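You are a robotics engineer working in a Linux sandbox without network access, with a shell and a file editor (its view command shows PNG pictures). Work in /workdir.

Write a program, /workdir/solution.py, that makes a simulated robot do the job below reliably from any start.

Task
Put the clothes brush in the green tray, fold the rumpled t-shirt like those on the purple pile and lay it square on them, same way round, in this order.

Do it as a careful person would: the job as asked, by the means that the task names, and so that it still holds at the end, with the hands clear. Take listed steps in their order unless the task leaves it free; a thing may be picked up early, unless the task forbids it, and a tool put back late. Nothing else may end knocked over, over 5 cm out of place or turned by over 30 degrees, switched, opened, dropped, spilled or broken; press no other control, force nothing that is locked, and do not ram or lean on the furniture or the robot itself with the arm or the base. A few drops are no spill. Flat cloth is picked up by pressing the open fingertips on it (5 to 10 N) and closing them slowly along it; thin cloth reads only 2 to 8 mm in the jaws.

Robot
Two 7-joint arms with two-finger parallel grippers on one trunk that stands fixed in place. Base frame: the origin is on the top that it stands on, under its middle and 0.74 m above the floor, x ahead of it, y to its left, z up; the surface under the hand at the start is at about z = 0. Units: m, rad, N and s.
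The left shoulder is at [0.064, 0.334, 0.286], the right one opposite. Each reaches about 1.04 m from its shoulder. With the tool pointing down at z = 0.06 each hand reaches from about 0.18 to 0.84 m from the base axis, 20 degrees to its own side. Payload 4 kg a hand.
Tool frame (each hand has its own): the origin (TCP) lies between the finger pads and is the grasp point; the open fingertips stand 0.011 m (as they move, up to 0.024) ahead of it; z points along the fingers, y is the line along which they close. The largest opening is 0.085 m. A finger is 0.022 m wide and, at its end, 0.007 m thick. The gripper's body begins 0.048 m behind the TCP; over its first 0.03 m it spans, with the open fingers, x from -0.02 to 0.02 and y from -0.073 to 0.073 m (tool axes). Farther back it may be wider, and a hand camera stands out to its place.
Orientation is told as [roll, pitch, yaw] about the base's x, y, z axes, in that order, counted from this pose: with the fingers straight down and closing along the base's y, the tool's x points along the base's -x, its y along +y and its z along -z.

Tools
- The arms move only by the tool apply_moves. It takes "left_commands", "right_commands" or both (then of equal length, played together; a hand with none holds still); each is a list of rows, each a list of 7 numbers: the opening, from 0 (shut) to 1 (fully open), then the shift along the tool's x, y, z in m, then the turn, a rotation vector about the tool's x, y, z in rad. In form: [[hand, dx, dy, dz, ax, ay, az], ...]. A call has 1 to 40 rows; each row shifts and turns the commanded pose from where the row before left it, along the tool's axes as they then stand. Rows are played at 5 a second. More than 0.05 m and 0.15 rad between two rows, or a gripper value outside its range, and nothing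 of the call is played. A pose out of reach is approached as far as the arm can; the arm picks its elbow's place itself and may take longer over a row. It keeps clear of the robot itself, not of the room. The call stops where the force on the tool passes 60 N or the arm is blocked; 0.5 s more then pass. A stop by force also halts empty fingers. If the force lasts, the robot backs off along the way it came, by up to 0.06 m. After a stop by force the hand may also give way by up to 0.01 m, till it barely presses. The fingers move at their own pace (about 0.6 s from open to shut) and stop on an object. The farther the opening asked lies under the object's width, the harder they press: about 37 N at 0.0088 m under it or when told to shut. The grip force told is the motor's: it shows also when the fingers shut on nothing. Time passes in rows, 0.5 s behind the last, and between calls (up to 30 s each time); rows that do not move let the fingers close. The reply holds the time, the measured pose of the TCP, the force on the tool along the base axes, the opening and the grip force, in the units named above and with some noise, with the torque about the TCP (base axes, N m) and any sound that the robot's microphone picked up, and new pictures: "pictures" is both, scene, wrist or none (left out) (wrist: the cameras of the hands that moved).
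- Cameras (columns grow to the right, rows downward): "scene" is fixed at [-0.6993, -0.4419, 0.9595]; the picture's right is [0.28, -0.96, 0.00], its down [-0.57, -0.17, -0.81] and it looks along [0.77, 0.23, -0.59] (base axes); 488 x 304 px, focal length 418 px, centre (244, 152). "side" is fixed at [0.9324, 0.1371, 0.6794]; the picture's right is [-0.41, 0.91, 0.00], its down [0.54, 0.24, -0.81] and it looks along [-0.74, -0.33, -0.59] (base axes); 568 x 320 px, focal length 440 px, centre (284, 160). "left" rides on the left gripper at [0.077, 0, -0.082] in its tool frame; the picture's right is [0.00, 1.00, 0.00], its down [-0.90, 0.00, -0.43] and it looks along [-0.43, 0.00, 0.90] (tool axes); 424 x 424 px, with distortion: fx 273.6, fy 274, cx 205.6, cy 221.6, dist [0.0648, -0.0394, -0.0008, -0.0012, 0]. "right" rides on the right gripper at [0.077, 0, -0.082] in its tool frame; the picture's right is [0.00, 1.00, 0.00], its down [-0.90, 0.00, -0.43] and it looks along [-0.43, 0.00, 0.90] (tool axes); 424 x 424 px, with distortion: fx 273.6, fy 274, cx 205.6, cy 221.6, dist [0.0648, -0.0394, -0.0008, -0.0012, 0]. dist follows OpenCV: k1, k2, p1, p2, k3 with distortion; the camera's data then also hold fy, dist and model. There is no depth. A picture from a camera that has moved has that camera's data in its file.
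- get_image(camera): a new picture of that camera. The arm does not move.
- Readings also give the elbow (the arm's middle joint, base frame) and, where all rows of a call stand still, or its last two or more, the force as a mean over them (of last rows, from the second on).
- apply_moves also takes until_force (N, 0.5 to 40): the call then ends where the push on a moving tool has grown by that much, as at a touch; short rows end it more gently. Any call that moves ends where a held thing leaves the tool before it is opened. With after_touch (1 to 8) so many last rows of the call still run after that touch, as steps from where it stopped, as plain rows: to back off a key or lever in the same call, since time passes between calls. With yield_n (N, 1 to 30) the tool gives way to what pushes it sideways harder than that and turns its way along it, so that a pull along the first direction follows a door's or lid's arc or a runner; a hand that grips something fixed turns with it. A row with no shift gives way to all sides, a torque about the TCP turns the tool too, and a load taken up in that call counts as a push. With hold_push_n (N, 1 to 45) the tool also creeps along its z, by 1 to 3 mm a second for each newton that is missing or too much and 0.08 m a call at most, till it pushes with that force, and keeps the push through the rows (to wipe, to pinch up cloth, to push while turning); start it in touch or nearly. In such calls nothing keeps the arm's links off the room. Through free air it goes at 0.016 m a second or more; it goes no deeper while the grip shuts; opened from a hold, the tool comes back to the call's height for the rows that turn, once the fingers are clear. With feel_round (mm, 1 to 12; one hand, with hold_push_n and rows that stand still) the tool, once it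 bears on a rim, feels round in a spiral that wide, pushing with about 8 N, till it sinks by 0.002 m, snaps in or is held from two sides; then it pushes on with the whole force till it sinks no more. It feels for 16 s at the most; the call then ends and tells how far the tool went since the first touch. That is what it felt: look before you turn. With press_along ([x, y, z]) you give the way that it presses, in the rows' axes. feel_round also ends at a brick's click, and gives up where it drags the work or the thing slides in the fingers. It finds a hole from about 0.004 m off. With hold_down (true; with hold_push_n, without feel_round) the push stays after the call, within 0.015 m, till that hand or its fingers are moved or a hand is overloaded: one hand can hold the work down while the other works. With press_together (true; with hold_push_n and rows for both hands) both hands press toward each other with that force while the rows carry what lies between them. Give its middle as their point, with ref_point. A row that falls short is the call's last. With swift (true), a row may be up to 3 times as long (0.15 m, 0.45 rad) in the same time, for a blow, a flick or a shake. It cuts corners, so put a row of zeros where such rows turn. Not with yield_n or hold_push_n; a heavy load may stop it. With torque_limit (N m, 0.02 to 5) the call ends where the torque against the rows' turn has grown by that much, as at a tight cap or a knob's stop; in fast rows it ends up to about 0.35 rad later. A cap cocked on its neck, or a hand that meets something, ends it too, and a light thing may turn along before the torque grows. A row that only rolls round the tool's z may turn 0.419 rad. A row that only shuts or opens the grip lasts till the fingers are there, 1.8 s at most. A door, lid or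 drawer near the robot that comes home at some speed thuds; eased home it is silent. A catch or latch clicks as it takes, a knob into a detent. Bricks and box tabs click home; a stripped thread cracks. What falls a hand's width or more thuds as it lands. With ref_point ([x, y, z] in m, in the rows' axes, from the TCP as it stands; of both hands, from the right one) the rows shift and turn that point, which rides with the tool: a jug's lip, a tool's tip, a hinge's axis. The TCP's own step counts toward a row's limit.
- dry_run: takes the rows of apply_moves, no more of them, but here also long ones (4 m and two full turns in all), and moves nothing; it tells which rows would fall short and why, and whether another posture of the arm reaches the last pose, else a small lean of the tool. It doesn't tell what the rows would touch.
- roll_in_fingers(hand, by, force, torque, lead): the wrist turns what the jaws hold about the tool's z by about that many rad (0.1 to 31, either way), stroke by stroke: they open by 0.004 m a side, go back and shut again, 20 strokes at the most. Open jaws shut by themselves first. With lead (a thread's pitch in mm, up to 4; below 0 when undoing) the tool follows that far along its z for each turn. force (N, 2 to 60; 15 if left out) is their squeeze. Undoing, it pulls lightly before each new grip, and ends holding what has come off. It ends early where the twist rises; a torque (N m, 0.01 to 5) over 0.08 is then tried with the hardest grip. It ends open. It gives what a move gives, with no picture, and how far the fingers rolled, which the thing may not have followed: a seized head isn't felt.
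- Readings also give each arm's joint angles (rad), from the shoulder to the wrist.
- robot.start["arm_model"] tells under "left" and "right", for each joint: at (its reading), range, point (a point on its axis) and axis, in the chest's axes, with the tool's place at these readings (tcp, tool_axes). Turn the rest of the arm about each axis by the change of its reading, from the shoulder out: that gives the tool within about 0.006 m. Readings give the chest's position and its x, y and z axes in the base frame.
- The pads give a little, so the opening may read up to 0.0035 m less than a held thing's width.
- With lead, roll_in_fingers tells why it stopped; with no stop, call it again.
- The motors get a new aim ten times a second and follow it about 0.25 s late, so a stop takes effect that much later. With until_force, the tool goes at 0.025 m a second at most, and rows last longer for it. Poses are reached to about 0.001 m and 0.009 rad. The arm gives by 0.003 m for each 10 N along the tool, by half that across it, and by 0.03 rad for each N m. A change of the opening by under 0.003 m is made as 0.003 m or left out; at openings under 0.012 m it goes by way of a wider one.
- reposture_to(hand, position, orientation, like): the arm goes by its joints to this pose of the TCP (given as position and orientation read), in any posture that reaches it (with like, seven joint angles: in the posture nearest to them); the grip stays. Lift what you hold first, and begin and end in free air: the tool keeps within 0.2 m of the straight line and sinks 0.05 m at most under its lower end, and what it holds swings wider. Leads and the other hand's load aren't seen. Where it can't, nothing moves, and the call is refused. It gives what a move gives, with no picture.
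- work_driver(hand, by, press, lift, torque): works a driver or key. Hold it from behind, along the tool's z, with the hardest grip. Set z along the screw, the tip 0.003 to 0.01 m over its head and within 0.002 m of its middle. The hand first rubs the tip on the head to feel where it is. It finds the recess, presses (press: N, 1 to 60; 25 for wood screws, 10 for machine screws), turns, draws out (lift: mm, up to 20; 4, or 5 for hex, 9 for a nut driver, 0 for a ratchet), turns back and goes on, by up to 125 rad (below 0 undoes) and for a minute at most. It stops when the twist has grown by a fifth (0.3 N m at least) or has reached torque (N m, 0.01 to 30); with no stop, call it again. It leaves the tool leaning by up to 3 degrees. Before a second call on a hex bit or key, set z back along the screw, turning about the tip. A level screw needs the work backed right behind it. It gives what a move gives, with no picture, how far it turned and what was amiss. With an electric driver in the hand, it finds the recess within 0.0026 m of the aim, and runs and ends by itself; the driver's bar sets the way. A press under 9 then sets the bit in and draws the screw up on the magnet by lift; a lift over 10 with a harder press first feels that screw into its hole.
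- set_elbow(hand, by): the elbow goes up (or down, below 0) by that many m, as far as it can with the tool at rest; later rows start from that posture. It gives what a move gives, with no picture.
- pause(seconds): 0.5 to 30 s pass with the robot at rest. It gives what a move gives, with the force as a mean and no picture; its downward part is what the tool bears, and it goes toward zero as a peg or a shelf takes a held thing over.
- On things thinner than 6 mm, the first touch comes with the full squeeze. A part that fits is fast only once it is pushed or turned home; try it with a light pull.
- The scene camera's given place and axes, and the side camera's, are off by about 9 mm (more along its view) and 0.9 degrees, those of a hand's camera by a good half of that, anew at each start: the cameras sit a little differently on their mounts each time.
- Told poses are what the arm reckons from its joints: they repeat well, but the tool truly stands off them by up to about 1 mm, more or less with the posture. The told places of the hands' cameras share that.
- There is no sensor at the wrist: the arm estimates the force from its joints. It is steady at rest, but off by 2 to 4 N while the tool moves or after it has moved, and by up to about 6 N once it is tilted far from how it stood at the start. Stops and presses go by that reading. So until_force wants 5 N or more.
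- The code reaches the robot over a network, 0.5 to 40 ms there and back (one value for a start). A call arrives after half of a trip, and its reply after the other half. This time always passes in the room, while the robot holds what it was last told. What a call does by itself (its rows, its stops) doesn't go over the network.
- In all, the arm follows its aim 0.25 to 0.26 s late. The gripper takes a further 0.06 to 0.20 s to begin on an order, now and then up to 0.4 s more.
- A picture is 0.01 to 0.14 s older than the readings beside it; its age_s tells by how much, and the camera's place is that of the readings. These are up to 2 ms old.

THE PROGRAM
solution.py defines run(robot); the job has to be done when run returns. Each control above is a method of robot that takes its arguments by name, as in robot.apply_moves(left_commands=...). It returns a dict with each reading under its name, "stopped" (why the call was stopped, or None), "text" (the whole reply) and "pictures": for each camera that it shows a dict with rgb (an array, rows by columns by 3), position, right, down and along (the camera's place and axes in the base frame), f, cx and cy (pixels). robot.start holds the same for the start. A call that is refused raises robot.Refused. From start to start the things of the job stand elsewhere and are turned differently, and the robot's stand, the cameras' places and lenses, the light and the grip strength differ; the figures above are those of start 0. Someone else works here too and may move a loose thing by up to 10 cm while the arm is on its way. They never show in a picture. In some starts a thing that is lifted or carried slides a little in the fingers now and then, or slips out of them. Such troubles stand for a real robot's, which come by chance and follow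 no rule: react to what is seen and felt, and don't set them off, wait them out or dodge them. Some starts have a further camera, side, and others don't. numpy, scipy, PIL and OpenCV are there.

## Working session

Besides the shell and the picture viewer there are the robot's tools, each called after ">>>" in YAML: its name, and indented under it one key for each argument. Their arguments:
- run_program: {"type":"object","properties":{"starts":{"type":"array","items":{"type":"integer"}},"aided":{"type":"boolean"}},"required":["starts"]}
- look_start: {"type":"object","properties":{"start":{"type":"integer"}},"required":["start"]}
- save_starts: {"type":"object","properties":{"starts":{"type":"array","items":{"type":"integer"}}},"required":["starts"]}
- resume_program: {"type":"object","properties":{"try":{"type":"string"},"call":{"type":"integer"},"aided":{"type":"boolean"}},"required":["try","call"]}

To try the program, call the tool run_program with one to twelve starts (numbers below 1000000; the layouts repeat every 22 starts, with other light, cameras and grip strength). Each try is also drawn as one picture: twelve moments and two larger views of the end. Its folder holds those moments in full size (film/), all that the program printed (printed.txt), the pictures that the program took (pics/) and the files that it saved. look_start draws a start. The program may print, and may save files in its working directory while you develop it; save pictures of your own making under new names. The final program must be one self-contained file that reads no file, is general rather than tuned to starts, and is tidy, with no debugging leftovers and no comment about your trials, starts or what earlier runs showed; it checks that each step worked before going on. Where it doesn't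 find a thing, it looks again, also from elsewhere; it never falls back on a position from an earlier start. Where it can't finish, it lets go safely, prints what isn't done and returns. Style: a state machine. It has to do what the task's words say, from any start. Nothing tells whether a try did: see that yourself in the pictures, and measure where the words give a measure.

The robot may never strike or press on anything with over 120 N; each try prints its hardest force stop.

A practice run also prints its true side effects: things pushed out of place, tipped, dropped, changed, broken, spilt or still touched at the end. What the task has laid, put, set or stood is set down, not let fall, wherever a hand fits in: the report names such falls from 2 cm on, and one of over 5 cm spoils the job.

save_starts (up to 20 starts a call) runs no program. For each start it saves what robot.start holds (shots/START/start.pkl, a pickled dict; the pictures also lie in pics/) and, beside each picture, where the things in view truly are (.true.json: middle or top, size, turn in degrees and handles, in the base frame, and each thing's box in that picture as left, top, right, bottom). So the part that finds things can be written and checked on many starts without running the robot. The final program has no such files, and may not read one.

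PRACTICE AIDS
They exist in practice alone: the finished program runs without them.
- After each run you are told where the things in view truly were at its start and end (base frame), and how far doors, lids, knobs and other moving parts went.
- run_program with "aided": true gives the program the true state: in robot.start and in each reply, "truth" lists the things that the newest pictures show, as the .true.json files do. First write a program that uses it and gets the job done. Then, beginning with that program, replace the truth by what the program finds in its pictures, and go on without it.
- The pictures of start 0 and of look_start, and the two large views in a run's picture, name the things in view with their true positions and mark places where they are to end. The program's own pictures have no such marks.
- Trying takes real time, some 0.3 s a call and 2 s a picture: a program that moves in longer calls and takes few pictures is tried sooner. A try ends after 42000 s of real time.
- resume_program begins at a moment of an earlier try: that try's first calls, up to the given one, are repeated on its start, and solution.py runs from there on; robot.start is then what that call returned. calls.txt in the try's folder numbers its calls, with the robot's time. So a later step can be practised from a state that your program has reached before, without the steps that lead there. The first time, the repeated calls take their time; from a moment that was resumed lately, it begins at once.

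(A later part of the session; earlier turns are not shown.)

```bash
cd /workdir; cat dev/src/50_plans.py
```

```text
# ----------------------------------------------------------------------------- planning

PINCH_HEIGHT = 0.023  # of the TCP, with the fingertips on flat cloth
LAY_HEIGHT = 0.032
HOVER = 0.11
DRAG = 0.07  # cloth that is laid down is pulled this much farther, to smooth it
HALF_WIDTH = 0.088  # the side folds run this far from the shirt's middle line
STACK_INSET, STACK_SHORT, STACK_HEIGHT = 0.018, 0.0, 0.04
PINCH_OPENING, CLOSING_ROWS = 0.042, 5
UNFIT = 50.0


@dataclass
class Plan:
    """For each hand, the yaw and lean of its pinch and the track that it then follows."""
    cost: float = UNFIT
    wrists: dict = None
    tracks: dict = None


def cheapest(plans):
    return min([Plan(), *plans], key=lambda plan: plan.cost)


def wrist_options(site, hand, grip, track, count):
    """The best ways for one hand to make a pinch and follow a track: costs, yaws, leans and bodies."""
    yaw, tilt = (values.ravel() for values in np.meshgrid(
        np.angle(grip.closing) + np.arange(24) * np.pi / 12, np.arange(-4, 5) * 0.15))
    lean = tilt * np.exp(1j * yaw)
    cost = grip.fussy * np.cos(yaw - np.angle(grip.closing)) ** 2 + 2.5 * tilt ** 2 + 0.2 * np.abs(tilt)
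    joints, strain = posture(hand, track[0, :3] + [[0, 0, 0], [0, 0, HOVER]], tool_axes(yaw, lean)[:, None])
    cost += 0.7 * strain.max(1) + UNFIT * (strain.max(1) > 1.2)
    cost += ramp(site.gap(body(hand, joints)).min(1), 0.025, 0.006)
    best = np.argsort(cost)[:30]
    cost, yaw, lean = cost[best], yaw[best], lean[best]
    above = joints[best, 1:]
    joints, strain = posture(hand, *track_poses(hand, track, yaw[:, None], lean[:, None]))
    balls = body(hand, np.concatenate([above, joints], 1), Arms.ELBOW_SLACK)
    gap = site.gap(balls).min(1)
    cost += 0.5 * strain.max(1) + ramp(gap, 0.02, 0.003)
    cost += UNFIT * ((strain.max(1) > 1.3) | (gap < 0) | (np.abs(np.diff(joints, axis=1)).max((1, 2)) > 1.5))
    best = np.argsort(cost)[:count]
    return cost[best], yaw[best], lean[best], balls[best]


def make_plan(site, grips, tracks, cost=0.0):
    """Choose the wrists for {hand: grip} and {hand: track}, so that the arms keep clear of everything."""
    options = {hand: wrist_options(site, hand, grips[hand], tracks[hand], 5) for hand in grips}
    for hand in set(HANDS) - set(grips):
        options[hand] = np.zeros(1), None, None, body(hand, posture(hand, *parked(hand))[0], Arms.ELBOW_SLACK)[None, None]
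    left, right = options["left"], options["right"]
    if left[0][0] + right[0][0] >= UNFIT:
        return Plan()
    gap = gap_between(left[3][:, None], right[3][None]).min(-1)
    costs = left[0][:, None] + right[0] + ramp(gap, 0.05, 0.01) + UNFIT * (gap < 0.002)
    picks = dict(zip(HANDS, np.unravel_index(costs.argmin(), costs.shape)))
    wrists = {hand: (options[hand][1][picks[hand]], options[hand][2][picks[hand]]) for hand in grips}
    return Plan(cost + costs.min(), wrists, tracks)


def crowding(left, right):
    """The cost of the arms' nearness, with the hands above these points."""
    apart = np.minimum(off_segment(left, BASE["right"], right), off_segment(right, BASE["left"], left))
    crossed = ((cross(left - BASE["left"], BASE["right"] - BASE["left"])
                * cross(left - BASE["left"], right - BASE["left"]) < 0)
               & (cross(right - BASE["right"], BASE["left"] - BASE["right"])
                  * cross(right - BASE["right"], left - BASE["right"]) < 0))
    return ramp(apart, 0.22, 0.135) + 9 * crossed


def two_hands(site, *stops):
    """The cost of two hands working at these pairs of points in turn, whichever way round."""
    def way_round(pairs):
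        return np.max([at(site.ease["left"], left) + at(site.ease["right"], right) + crowding(left, right)
                       for left, right in pairs], 0)
    return np.minimum(way_round(stops), way_round([pair[::-1] for pair in stops]))


def one_hand(site, *stops):
    """The cost of either hand working at these points in turn."""
    return np.min([np.max([at(site.ease[hand], point) for point in stops], 0) for hand in HANDS], 0)


def aloft(hand, point):
    reach = np.abs(point - BASE[hand])
    return (ramp(reach, 0.78, 0.93) + ramp(reach, 0.24, 0.13) + ramp(off_segment(0, BASE[hand], point), 0.2, 0.12)
            + ramp(off_segment(BASE[OTHER[hand]], BASE[hand], point), 0.26, 0.16))


def lay_tracks(grips, middle, span, top, end, back, line):
    """Lift the cloth until it hangs, carry it over, and pull it down along the table to `end`."""
    points = [grips[hand].point for hand in HANDS if hand in grips]
    centre, first_line = np.mean(points), points[0] - points[-1]
    start, finish = np.angle(first_line / 1j), np.angle(line / 1j)
    keys = [(centre, PINCH_HEIGHT, start, abs(first_line)), ((centre + middle) / 2, top, start, span),
            (end + back * (top - LAY_HEIGHT + DRAG), top, finish, span),
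            (end + back * DRAG, LAY_HEIGHT + 0.012, finish, span), (end, LAY_HEIGHT, finish, span)]
    x, y, height, angle, width = through([(point.real, point.imag, *rest) for point, *rest in keys]).T
    tracks = {}
    for hand in grips:
        point = x + 1j * y + np.sign(BASE[hand].imag) * 0.5j * width * np.exp(1j * angle)
        turn = angle if len(grips) == 2 else np.unwrap(np.angle(point - BASE[hand]))
        tracks[hand] = np.column_stack([xyz(point, height), turn])
    return tracks


def plan_lay(site, grips, middle, span, shape, outlook, sides=(1, -1), tries=6):
    """Plan where to lay cloth that hangs from these grips.

    `shape` has points of the laid cloth: x from the right hand to the left one, y behind them.
    `outlook(place, side)` is the cost of the work to come, if `place` takes such points to the table;
    `side` is 1 where that leaves them unmirrored.
    """
    top = shape.imag.max() + 0.07
    end, back, side = (values.ravel() for values in np.meshgrid(
        GRID[::4, ::4][site.room[::4, ::4] > 0.02], np.exp(1j * np.arange(40) * np.pi / 20), sides))
    line = back / (1j * side)
    ends = {hand: end + np.sign(BASE[hand].imag) * line * span / 2 for hand in grips}
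    cost = 0.6 * sum(at(site.ease[hand], ends[hand]) for hand in grips)
    keep = cost < 3
    ends, (end, back, side, line, cost) = {hand: ends[hand][keep] for hand in ends}, (
        values[keep] for values in (end, back, side, line, cost))
    highs = {hand: ends[hand] + back * (top - LAY_HEIGHT + DRAG) for hand in grips}
    cost += 0.6 * sum(aloft(hand, highs[hand]) for hand in grips)
    if len(grips) == 2:
        cost += 0.6 * (crowding(ends["left"], ends["right"]) + crowding(highs["left"], highs["right"]))
    keep = cost < 4
    end, back, side, line, cost = (values[keep] for values in (end, back, side, line, cost))

    def place(points):
        return end + np.multiply.outer(np.real(points), line) + np.multiply.outer(np.imag(points), back)

    for shift, weight in ((0, 1.0), (1j * (DRAG - 0.02), 0.4)):
        cramped = np.minimum(ramp(at(site.room, place(shape + shift)), 0.035, 0.0), 12)
        cost += weight * (0.5 * cramped.max(0) + 3 * cramped.mean(0))
    keep = np.argsort(cost)[:5000]
    end, back, side, line, cost = (values[keep] for values in (end, back, side, line, cost))
    cost += outlook(place, side)
    plans = []
    while len(plans) < tries and len(cost) and cost.min() < cheapest(plans).cost:
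        k = cost.argmin()
        plans.append(make_plan(site, grips, lay_tracks(grips, middle, span, top, end[k], back[k], line[k]), cost[k]))
        cost[(np.abs(end - end[k]) < 0.05) & (np.abs(back - back[k]) < 0.3) & (side == side[k])] = np.inf
    return cheapest(plans)


def assignments(site, first, second):
    """The ways for the two hands to share two grips, as the index of the left hand's grip."""
    return [k for k, (left, right) in enumerate(((first, second), (second, first)))
            if at(site.ease["left"], left.point) + at(site.ease["right"], right.point)
            + crowding(left.point, right.point) < 6]


def plan_draw_out(site, cloth, grip):
    """Lift the shirt by one point and lay it out as a strip."""
    def outlook(place, side):
        return np.mean([two_hands(site, (place(0.02j), place(1j * length))) for length in (0.42, 0.5)], 0)

    strip = spaced(np.array([0, 0.08 + 0.2j, 0.06 + 0.38j, 0.52j, -0.06 + 0.38j, -0.08 + 0.2j]), 24)
    return cheapest(plan_lay(site, {hand: grip}, cloth.middle, 0.0, strip, outlook, sides=(1,))
                    for hand in HANDS if at(site.ease[hand], grip.point) < 6)


def plan_open_strip(site, cloth, ends):
    """Lift a strip by both ends, so that it unrolls, and lay it out."""
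    def outlook(place, side):
        return np.mean([np.minimum(two_hands(site, (place(0.24 * way), place(0.07 * way + 0.27j))),
                                   1 + two_hands(site, (place(-0.24 * way), place(0.07 * way + 0.27j))))
                        for way in (1, -1)], 0)

    sail = spaced(np.array([0.25, 0.2 + 0.18j, 0.08 + 0.3j, -0.08 + 0.3j, -0.2 + 0.18j, -0.25]), 30)
    span = abs(ends[0].point - ends[1].point)
    return cheapest(plan_lay(site, {"left": ends[k], "right": ends[1 - k]}, cloth.middle, span,
                             np.append(sail, 0.55 * sail + 0.05j), outlook)
                    for k in assignments(site, *ends))


# Pairs of holds that spread the shirt, and the cost of how well they do.
SPREADING = [(("hem", 1), ("hem", -1), 0.0), (("shoulder", 1), ("shoulder", -1), 0.6),
             (("hem", 1), ("sleeve", 1), 0.8), (("hem", -1), ("sleeve", -1), 0.8),
             (("sleeve", 1), ("sleeve", -1), 1.0)]


def side_fold_stops(side):
    """Where, on the spread shirt, the hands take one side and where they put it."""
    taken = np.array([hold_point("hem", side), hold_point("sleeve", side)])
    return taken, mirror(taken, side * HALF_WIDTH, 1j)


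def folding_cost(site, spread):
    """The cost of folding a shirt whose own points `spread` takes to the table."""
    sides = sum(two_hands(site, *(tuple(spread(points)) for points in side_fold_stops(side))) for side in (1, -1))
    return sides + one_hand(site, spread(0.02j), spread(0.38j)) + one_hand(site, spread(0.22j))


def plan_spread(site, cloth, lie, first, second, face):
    """Lift the shirt by two named parts and lay it out, if possible face down and handy for folding."""
    grips = [cloth.hold_grip(lie, *hold) for hold in (first, second)]
    plans = []
    for k in assignments(site, *grips) if all(grips) else []:
        left, right = (hold_point(*hold) for hold in ((first, second), (second, first))[k])
        own_side = np.sign(cross(left - right, MIDDLE - right))

        def hanging(own):
            point = (own - (left + right) / 2) / unit(left - right)
            return point.real + 1j * np.abs(point.imag)

        def outlook(place, side):
            def spread(own):
                return place(hanging(own))
            again = np.min([extra + two_hands(site, (spread(hold_point(*a)), spread(hold_point(*b))))
                            for a, b, extra in SPREADING], 0)
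            if first[0] == second[0] == "sleeve":
                return 3 + again
            face_down = (1 - face * side * own_side) / 2
            return face_down * folding_cost(site, spread) + (1 - face_down) * 4 + (1 - 0.7 * face_down) * again

        outline = spaced(OUTLINE, 36)
        shape = hanging(np.concatenate([OUTLINE, outline, MIDDLE + 0.55 * (outline[::2] - MIDDLE)]))
        plans.append(plan_lay(site, {"left": grips[k], "right": grips[1 - k]}, cloth.middle, abs(left - right),
                              shape, outlook))
    return cheapest(plans)


def fold_track(start, finish, rise, end_height):
    """An arch from one point of the table to another."""
    angle = np.linspace(0, np.pi, 13)
    share = (1 - np.cos(angle)) / 2
    height = PINCH_HEIGHT + share * (end_height - PINCH_HEIGHT) + rise * np.sin(angle)
    return np.column_stack([xyz(start + share * (finish - start), height), 0 * angle])


def plan_fold(site, grips, targets, end_height):
    """Turn one or two grips over to their targets."""
    tracks = [fold_track(grip.point, target, min(0.35 * abs(target - grip.point), 0.08), end_height)
              for grip, target in zip(grips, targets)]
    ways = [HANDS, HANDS[::-1]] if len(grips) == 2 else [[hand] for hand in HANDS]
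    return cheapest(make_plan(site, dict(zip(hands, grips)), dict(zip(hands, tracks))) for hands in ways)


def plan_stack(site, packet, pile, flip=True):
    """Take the folded shirt by the middle of its fold, and lay it on the pile collar first."""
    grip = Grip(packet.centre - packet.along * (packet.length / 2 - STACK_INSET), packet.along, 3.0)
    end = pile.centre - pile.along * (packet.length / 2 - STACK_INSET - STACK_SHORT)
    low = PILE_HEIGHT + STACK_HEIGHT
    plans = []
    for laps in (-1, 0, 1):
        turn = np.angle(pile.along / packet.along * (-1 if flip else 1)) + 2 * np.pi * laps
        keys = [(grip.point, PINCH_HEIGHT, 0), (grip.point + 0.14 * packet.along, 0.17, 0),
                (grip.point + 0.18 * packet.along, low + 0.26, 0), (end + 0.24 * pile.along, low + 0.26, turn),
                (end + 0.23 * pile.along, low + 0.21, turn), (end + 0.09 * pile.along, low + 0.085, turn),
                (end + 0.015 * pile.along, low + 0.012, turn), (end, low, turn)]
        track = through([(point.real, point.imag, *rest) for point, *rest in keys])
        plans += [make_plan(site, {hand: grip}, {hand: track}) for hand in HANDS if abs(turn) < 5]
    return cheapest(plans)


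def brush_poses(hand, point, height, yaw, tilt):
    """Poses for a grip on the level brush, and above it: their strain, and the arm's body."""
    axes = tool_axes(yaw, tilt * np.exp(1j * yaw))
    joints, strain = posture(hand, xyz(point, np.array([height, 0.24])), axes[..., None, :, :])
    return axes, strain.max(-1), body(hand, joints)


def plan_into_tray(site, hand, tilt):
    """The cost and the tool's axes for setting the brush down in the tray."""
    askew = np.array([0, 0, 0.2, 0.2, -0.2, -0.2])
    axes, strain, balls = brush_poses(hand, site.tray.centre, BRUSH_HEIGHT,
                                      np.angle(site.tray.along) + askew + np.pi * np.arange(6), tilt)
    cost = strain + 2 * np.abs(askew) + ramp(gap_between(balls[..., 4:, :], MAST_BALLS).min(-1), 0.05, 0.01)
    cost += UNFIT * (strain > 1.3)
    return cost.min(), axes[cost.argmin()]


def plan_brush(site, brush, height):
    """The hand, tilt and tool axes for taking the brush, such that it can go on into the tray."""
    options = []
    for hand in HANDS:
        for tilt in np.arange(-6, 7) * 0.1:
            axes, strain, balls = brush_poses(hand, brush.centre, height,
                                              np.angle(brush.along) + np.array([0, np.pi]), tilt)
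            cost = strain + tilt ** 2 + ramp(site.gap(balls[..., :-2, :]).min(-1), 0.02, 0.003) + UNFIT * (strain > 1.3)
            options.append((cost.min() + min(plan_into_tray(site, hand, tilt)[0], 20), hand, tilt, axes[cost.argmin()]))
    cost, *choice = min(options, key=lambda option: option[0])
    if cost >= UNFIT:
        raise Setback("the brush is out of reach")
    return choice
```

```bash
cd /workdir; cat dev/src/60_job.py
```

```text
# ----------------------------------------------------------------------------- the job

class Job:
    """The state machine. Each state is a method that does its step and returns the next state."""

    MAX_SETBACKS, MAX_PINCHES = 14, 32

    def __init__(self, robot):
        self.site = Site()
        self.arms = Arms(robot, self.site)
        self.eyes = Eyes(robot, self.arms)
        self.to_do = ["put the brush in the green tray", "fold the t-shirt", "lay it on the pile"]
        self.fallback = self.survey
        self.surveys = self.setbacks = self.pinches = 0
        self.brush = self.brush_hand = self.brush_tilt = None
        self.expected = None  # points where the shirt should be
        self.held_at = []  # where the hands last let go of it
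        self.cloth = self.lie = self.packet = None
        self.sides_to_fold, self.spreads = [], []

    def run(self):
        state = self.survey
        while state and self.setbacks <= self.MAX_SETBACKS and self.pinches <= self.MAX_PINCHES:
            try:
                state = state()
            except Setback as setback:
                print(f"{state.__name__}: {setback}")
                self.setbacks += 1
                self.let_go()
                state = self.fallback
        self.let_go()
        try:
            self.arms.travel({})
        except Setback as setback:
            print(f"The arms stay where they are: {setback}")
        print("Not done: " + "; ".join(self.to_do) if self.to_do else "Done.")

    # ------------------------------------------------------------------------- finding things

    def survey(self):
        """Look all round, and find the table and the things on it."""
        self.fallback = self.survey
        views = self.eyes.survey((0.3, 0.37, 0.25)[self.surveys % 3])
        self.surveys += 1
        self.site.chart(views)
        within = self.site.within()
        pile, tray = pick_out_pile(views, within), find_tray(views, within)
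        if pile is None or tray is None:
            raise Setback("the pile or the tray was not found")
        self.site.arrange(pile, tray)
        self.brush = (find_brush(views, pile.mask(0.06), PILE_HEIGHT + BRUSH_HEIGHT)
                      or find_brush(views, self.site.within(0), BRUSH_HEIGHT))
        if self.brush is None:
            raise Setback("the brush was not found")
        shirt, _ = self.shirt_in(views)
        self.expected = GRID[self.site.room > 0] if shirt is None else GRID[shirt]
        return self.take_brush if len(self.to_do) == 3 else self.inspect

    def follow_moves(self, view):
        """Note it if this view shows the pile or the tray in a new place."""
        pile, tray = self.site.pile, self.site.tray
        labels = view.from_above(PILE_HEIGHT)
        if np.mean(labels[pile.mask(-0.015)] == TABLE) > 0.15 and np.mean(labels[pile.mask(0.03)] == UNSEEN) < 0.2:
            moved, misfit = find_pile([view], pile.centre)
            pile = moved if misfit < 0.009 else pile
        tray = find_tray([view], self.site.within()) or tray
        if abs(pile.centre - self.site.pile.centre) + abs(tray.centre - self.site.tray.centre) > 0.012:
            self.site.arrange(pile, tray)

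    def shirt_in(self, views):
        """The shirt's silhouette in these views (or None), and the labels that it was cut from."""
        labels = np.zeros(GRID.shape, np.uint8)
        for view in views:
            seen = np.where(view.shadow(self.site.pile, PILE_HEIGHT), UNSEEN, view.from_above(0.004))
            labels = np.where(labels == UNSEEN, seen, labels)
        found = patches(solid((labels == PURPLE) & self.site.within(0.012)), 0.012)
        return (found[0] if found else None), labels

    def see_shirt(self):
        """Look until the whole shirt has been seen."""
        views, wanted = [], self.expected
        never_seen = self.site.room < 0.012
        for _ in range(3):
            views.append(self.eyes.look(wanted, unlike=views))
            self.follow_moves(views[-1])
            shirt, labels = self.shirt_in(views)
            blind = (labels == UNSEEN) & ~never_seen & (True if shirt is None else outside(shirt) < 0.012)
            if area(blind) < 2e-4:
                break
            wanted = GRID[blind]
        if shirt is None:
            self.fallback = self.survey
            raise Setback("the shirt was not found")
        self.cloth = Cloth(shirt, (outside(shirt) < -0.012) & np.isin(labels, (TABLE, ELSE)))
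        self.expected = self.cloth.points
        return self.cloth

    def check_beneath(self, hand, mask, kinds, height, around):
        """Before going down: make sure that a thing is still where it was, and nothing else has come."""
        labels = self.eyes.view(hand).from_above(height)
        near, distance = (np.abs(GRID - around) < 0.09) & (labels != UNSEEN), outside(mask)
        inside, beside = near & (distance < -0.008), near & (distance > 0.02) & (self.site.room > 0.03)
        if np.isin(labels[inside], (TABLE, FLOOR)).sum() > 0.4 * inside.sum() + 10 \
                or np.isin(labels[beside], kinds).sum() > 0.25 * beside.sum() + 20:
            raise Setback("something has been moved")

    # ------------------------------------------------------------------------- the brush

    def see_brush(self):
        """The brush from close by, and the height of its back."""
        views = []
        for height in (0.46, 0.66):
            views.insert(0, self.eyes.look(self.brush.corners(0.03 * height / 0.2), height, unlike=views))
            self.follow_moves(views[0])
            for top in (PILE_HEIGHT + BRUSH_HEIGHT, BRUSH_HEIGHT):
                brush = find_brush(views, self.site.within(), top)
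                if brush and (top == BRUSH_HEIGHT or at(self.site.pile.mask(), brush.centre)):
                    self.brush = brush
                    return brush, top
        self.fallback = self.survey
        raise Setback("the brush was not found")

    def brush_in_tray(self):
        return at(self.site.tray.mask(-0.002), self.brush.corners(-0.004)).all()

    def take_brush(self):
        self.fallback = self.take_brush
        brush, top = self.see_brush()
        if self.brush_in_tray():
            return self.check_brush
        height = top - 0.009
        hand, self.brush_tilt, axes = plan_brush(self.site, brush, height)
        self.brush_hand = hand
        self.arms.travel({hand: (xyz(brush.centre, height + 0.1), axes)}, 0.072)
        seen = self.eyes.view(hand).from_above(top)
        if np.isin(seen[brush.mask(-0.004) & (seen != UNSEEN)], WOODEN).mean() < 0.75:
            raise Setback("the brush has been moved")
        self.arms.follow(self.arms.straight({hand: [0, 0, -0.06]}, 0.03))
        self.arms.play(self.arms.straight({hand: [0, 0, -0.04]}, 0.02), until_force=8)
        self.arms.set_fingers([hand], 0.022)
        self.arms.follow(self.arms.straight({hand: [0, 0, 0.24 - height]}))
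        if not 0.028 < self.arms.width(hand) < 0.052:
            raise Setback("the brush is not in the fingers")
        return self.place_brush

    def place_brush(self):
        hand = self.brush_hand
        for _ in range(3):
            tray = self.site.tray
            cost, axes = plan_into_tray(self.site, hand, self.brush_tilt)
            if cost >= UNFIT:
                raise Setback("the tray is out of reach")
            self.arms.travel({hand: (xyz(tray.centre, 0.24), axes)})
            self.brush = replace(self.brush, centre=tray.centre)
            self.arms.follow(self.arms.straight({hand: [0, 0, -0.1]}))
            labels = self.eyes.view(hand).from_above(TRAY_HEIGHT / 2)
            if area((labels == GREEN) & ~tray.mask(0.018) & tray.mask(0.15)) < 5e-4 \
                    and area((labels == TABLE) & tray.mask(-0.018)) < 5e-4:
                break
            self.arms.rise([hand], 0.24)
            self.follow_moves(self.eyes.look(tray.corners(0.1)))
        else:
            raise Setback("the tray was not found under the brush")
        self.arms.follow(self.arms.straight({hand: [0, 0, -0.08]}, 0.025))
        self.arms.play(self.arms.straight({hand: [0, 0, -0.038]}, 0.02), until_force=5)
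        self.arms.set_fingers([hand], 0.062)
        self.arms.rise([hand])
        return self.check_brush

    def check_brush(self):
        self.see_brush()
        if not self.brush_in_tray():
            raise Setback("the brush is not in the tray")
        self.to_do = self.to_do[-2:]
        return self.inspect

    # ------------------------------------------------------------------------- handling cloth

    def pinch(self, plan, thick=False):
        """Go to a plan's first points, press the fingertips on the cloth there, and close them."""
        if plan.cost >= UNFIT:
            raise Setback("the shirt cannot be reached for this step")
        self.pinches += 1
        hovers, drops = {}, {}
        for hand, (yaw, lean) in plan.wrists.items():
            tips = 0.021 * np.cos(abs(lean)) + 0.011 * np.sin(abs(lean)) + 0.002
            hovers[hand] = xyz(flat(plan.tracks[hand][0]), tips + HOVER), tool_axes(yaw, lean)
        self.arms.travel(hovers, PINCH_OPENING)
        for hand in hovers:
            self.check_beneath(hand, self.cloth.mask, (PURPLE, GREEN), 0.02 if thick else 0.005, flat(hovers[hand][0]))
        last = 0.04 if thick else 0.018
        fast, slow = (self.arms.straight(dict.fromkeys(hovers, [0, 0, -way]), rows=rows)
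                      for way, rows in ((HOVER - last, 3), (last, 2)))
        if thick:
            self.arms.follow(fast)
            self.arms.play(self.arms.straight(dict.fromkeys(hovers, [0, 0, -last]), rows=2), until_force=8)
        else:
            self.arms.follow({hand: (np.vstack([fast[hand][0], slow[hand][0] - [0, 0, HOVER - last]]),
                                     fast[hand][1] + slow[hand][1]) for hand in hovers})
        self.arms.follow(self.arms.straight(dict.fromkeys(hovers, [0, 0, 0.002]), rows=CLOSING_ROWS),
                         dict.fromkeys(hovers, np.linspace(PINCH_OPENING, 0, CLOSING_ROWS + 1)[1:]))
        self.check_grip(hovers)

    def check_grip(self, hands):
        if not all(self.arms.holds(hand) for hand in hands):
            raise Setback("the cloth is not in the fingers")

    def carry(self, tracks, step):
        self.arms.trace(tracks, step)
        self.check_grip(tracks)

    def release(self, hands):
        self.held_at = [flat(self.arms.pose[hand][0]) for hand in hands]
        self.arms.set_fingers(hands, PINCH_OPENING)
        self.arms.rise(hands)

    def lay(self, plan, thick=False, stretch=0.0):
        """Carry out a plan of plan_lay; two hands first pull the cloth taut, by `stretch` at most."""
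        self.pinch(plan, thick)
        tracks = {hand: track.copy() for hand, track in plan.tracks.items()}
        first = next(iter(tracks.values()))
        top = first[:, 2].argmax()
        self.expected = np.linspace(*(np.mean([flat(track[k]) for track in tracks.values()]) for k in (2 * top, -1)), 9)[2:]
        if len(tracks) == 2:
            line = flat(tracks["left"] - tracks["right"])
            self.expected = np.add.outer(self.expected, [-0.22 * unit(line[-1]), 0, 0.22 * unit(line[-1])]).ravel()
            self.widen(tracks, -0.02 * np.minimum(np.arange(len(line)) / top, 1))
            self.carry({hand: track[:top + 1] for hand, track in tracks.items()}, 0.07)
            pull = xyz(unit(line[top]) * (0.02 + stretch) / 2, 0)
            self.arms.play(self.arms.straight({"left": pull, "right": -pull}, 0.01), until_force=5)
            self.check_grip(tracks)
            gained = abs(flat(self.arms.pose["left"][0] - self.arms.pose["right"][0])) - abs(line[top]) + 0.02
            self.widen(tracks, gained - 0.006)
        else:
            self.carry({hand: track[:top + 1] for hand, track in tracks.items()}, 0.08)
        self.carry({hand: track[top:] for hand, track in tracks.items()}, 0.055)
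        self.release(list(tracks))

    @staticmethod
    def widen(tracks, by):
        shift = xyz(unit(flat(tracks["left"] - tracks["right"])) * by / 2, 0)
        tracks["left"][:, :3] += shift
        tracks["right"][:, :3] -= shift

    def let_go(self):
        """Set down what the hands hold on a free part of the table, open them and lift them clear."""
        arms = self.arms
        for attempt in (self.lower_load, lambda: arms.set_fingers(HANDS, 0.06), lambda: arms.rise(HANDS)):
            try:
                attempt()
            except Setback as setback:
                print(f"letting go: {setback}")

    def lower_load(self):
        starts = {hand: self.arms.pose[hand][0] for hand in HANDS if self.arms.holds(hand)}
        if not starts or max(start[2] for start in starts.values()) < 0.05:
            return
        shifts = GRID[::3, ::3] - np.mean([flat(start) for start in starts.values()])
        cost = 3 * np.abs(shifts)
        for hand, start in starts.items():
            cost += at(self.site.ease[hand], flat(start) + shifts) + ramp(at(self.site.room, flat(start) + shifts), 0.13, 0.06)
            if len(starts) == 1:
                cost += crowding(*(flat(start) + shifts if each == hand else flat(self.arms.pose[each][0]) for each in HANDS))
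        shift = shifts.ravel()[cost.argmin()]
        self.arms.trace({hand: through([[*start, 0], [*xyz(flat(start), max(start[2], 0.15)), 0],
                                        [*xyz(flat(start) + shift, max(start[2], 0.15)), 0],
                                        [*xyz(flat(start) + shift, 0.07), 0]]) for hand, start in starts.items()}, 0.04)
        self.arms.play(self.arms.straight(dict.fromkeys(starts, [0, 0, -0.04]), 0.02), until_force=6)
        self.held_at = []
        if len(self.to_do) == 3:
            self.brush = replace(self.brush, centre=flat(self.arms.pose[self.brush_hand][0]))

    # ------------------------------------------------------------------------- spreading the shirt

    def inspect(self):
        """See how the shirt lies, and choose what to do with it."""
        self.fallback = self.inspect
        cloth = self.see_shirt()
        self.lie, misfit = fit_lie(cloth.mask, creased=False)
        if misfit < 0.012 and self.lies_as(self.lie):
            self.sides_to_fold = [1, -1]
            if cloth.face(self.lie) < 0 and all(self.side_plan(side).cost < 12 for side in (1, -1)):
                return self.fold_side
            return self.spread
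        creased, creased_misfit = fit_lie(cloth.mask, creased=True)
        if creased_misfit < 0.8 * misfit:
            self.lie, misfit = creased, creased_misfit
        if misfit < 0.016:
            return self.spread
        return self.open_strip if len(self.held_at) == 1 else self.draw_out

    def lies_as(self, lie):
        """Whether no larger part is missing from the silhouette, or sticks out of it."""
        off = lie.off(GRID)
        return area((off < -0.018) & (outside(self.cloth.mask) > 0.008)) < 6e-4 and area(self.cloth.mask & (off > 0.022)) < 3e-4

    def draw_out(self):
        """Lift the shirt by the corner farthest from where it was last held, and lay it out long."""
        cloth, held = self.cloth, self.held_at or [self.cloth.middle]
        plans = []
        for tip in cloth.tips():
            plan = plan_draw_out(self.site, cloth, cloth.tip_grip(tip, 0.014))
            plans.append(replace(plan, cost=plan.cost + 30 * (0.6 - off_segment(tip, held[0], held[-1]))))
        plan = cheapest(plans)
        if plan.cost >= UNFIT:
            inner = GRID[outside(cloth.mask) < -0.015]
            plan = plan_draw_out(self.site, cloth, Grip(inner[one_hand(self.site, inner).argmin()], 1, 0.0))
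        self.lay(plan, thick=True)
        return self.inspect

    def open_strip(self):
        """Take a strip by both its ends, so that it unrolls."""
        tips = self.cloth.tips()
        ends = max(((a, b) for a in tips for b in tips), key=lambda pair: abs(pair[0] - pair[1]))
        if abs(ends[0] - ends[1]) < MIN_STRIP:
            return self.draw_out
        plan = plan_open_strip(self.site, self.cloth, [self.cloth.tip_grip(tip, 0.014) for tip in ends])
        if plan.cost >= UNFIT:
            return self.draw_out
        self.lay(plan, stretch=0.07)
        return self.inspect

    def spread(self):
        """Take the shirt by two known parts, and lay it out flat and face down."""
        face, options = self.cloth.face(self.lie), []
        for first, second, extra in SPREADING:
            plan = plan_spread(self.site, self.cloth, self.lie, first, second, face)
            kind = first[0], second[0]
            options.append((plan.cost + extra + 0.8 * self.spreads[-3:].count(kind), kind, plan))
        cost, kind, plan = min(options, key=lambda option: option[0])
        if cost >= UNFIT:
            return self.draw_out
        self.spreads.append(kind)
        self.lay(plan, stretch=0.015)
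        return self.inspect

    # ------------------------------------------------------------------------- folding

    def side_plan(self, side):
        grips = [self.cloth.hold_grip(self.lie, name, side) for name in ("hem", "sleeve")]
        if not all(grips):
            return Plan()
        targets = [mirror(grip.point, self.lie.spread(side * HALF_WIDTH), 1j * self.lie.turn) for grip in grips]
        return plan_fold(self.site, grips, targets, LAY_HEIGHT)

    def turn_over(self, plan, thick=False):
        self.pinch(plan, thick)
        self.carry(plan.tracks, 0.025)
        self.release(list(plan.tracks))

    def fold_side(self):
        """Fold one side, with its sleeve, on to the back."""
        side = min(self.sides_to_fold, key=lambda side: self.side_plan(side).cost)
        self.turn_over(self.side_plan(side))
        self.sides_to_fold.remove(side)
        cloth = self.see_shirt()
        if not self.sides_to_fold:
            return self.fold_half
        aim = replace(self.lie, crease=self.lie.spread(side * HALF_WIDTH), ridge=1j * side * self.lie.turn)
        self.lie, misfit = fit_lie(cloth.mask, creased=True, near=aim)
        return self.fold_side

    def measure(self, along):
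        """The smallest box round the shirt, with `along` the nearest of its axes to the given one."""
        box = Box.around(self.cloth.mask)
        quarter = int(np.round(np.angle(along / box.along) / (np.pi / 2)))
        length, width = (box.width, box.length) if quarter % 2 else (box.length, box.width)
        return Box(box.centre, box.along * 1j ** quarter, length, width)

    def fold_half(self):
        """Fold the hem up to just below the collar."""
        strip = self.measure(1j * self.lie.turn)
        grip = Grip(strip.centre - strip.along * (strip.length / 2 - HEM_INSET), strip.along, 2.0)
        crease = strip.centre + strip.along * (strip.length / 2 - CHEST_LENGTH)
        self.turn_over(plan_fold(self.site, [grip], [mirror(grip.point, crease, 1j * strip.along)], LAY_HEIGHT + 0.008))
        self.see_shirt()
        self.packet = self.measure(strip.along)
        self.to_do = self.to_do[-1:]
        return self.stack

    def stack(self):
        """Turn the folded shirt over on to the pile."""
        view = self.eyes.look(self.site.pile.corners(0.03), 0.55)
        pile, misfit = find_pile([view], self.site.pile.centre)
        self.site.arrange(pile, self.site.tray)
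        plan = plan_stack(self.site, self.packet, pile)
        self.pinch(plan, thick=True)
        self.carry(plan.tracks, 0.04)
        self.release(list(plan.tracks))
        return self.check_stack

    def check_stack(self):
        self.eyes.look(self.site.pile.corners(0.03), 0.5)
        self.to_do = []
        return None


MIN_STRIP, HEM_INSET, CHEST_LENGTH = 0.42, 0.012, 0.222


def run(robot):
    Job(robot).run()
```

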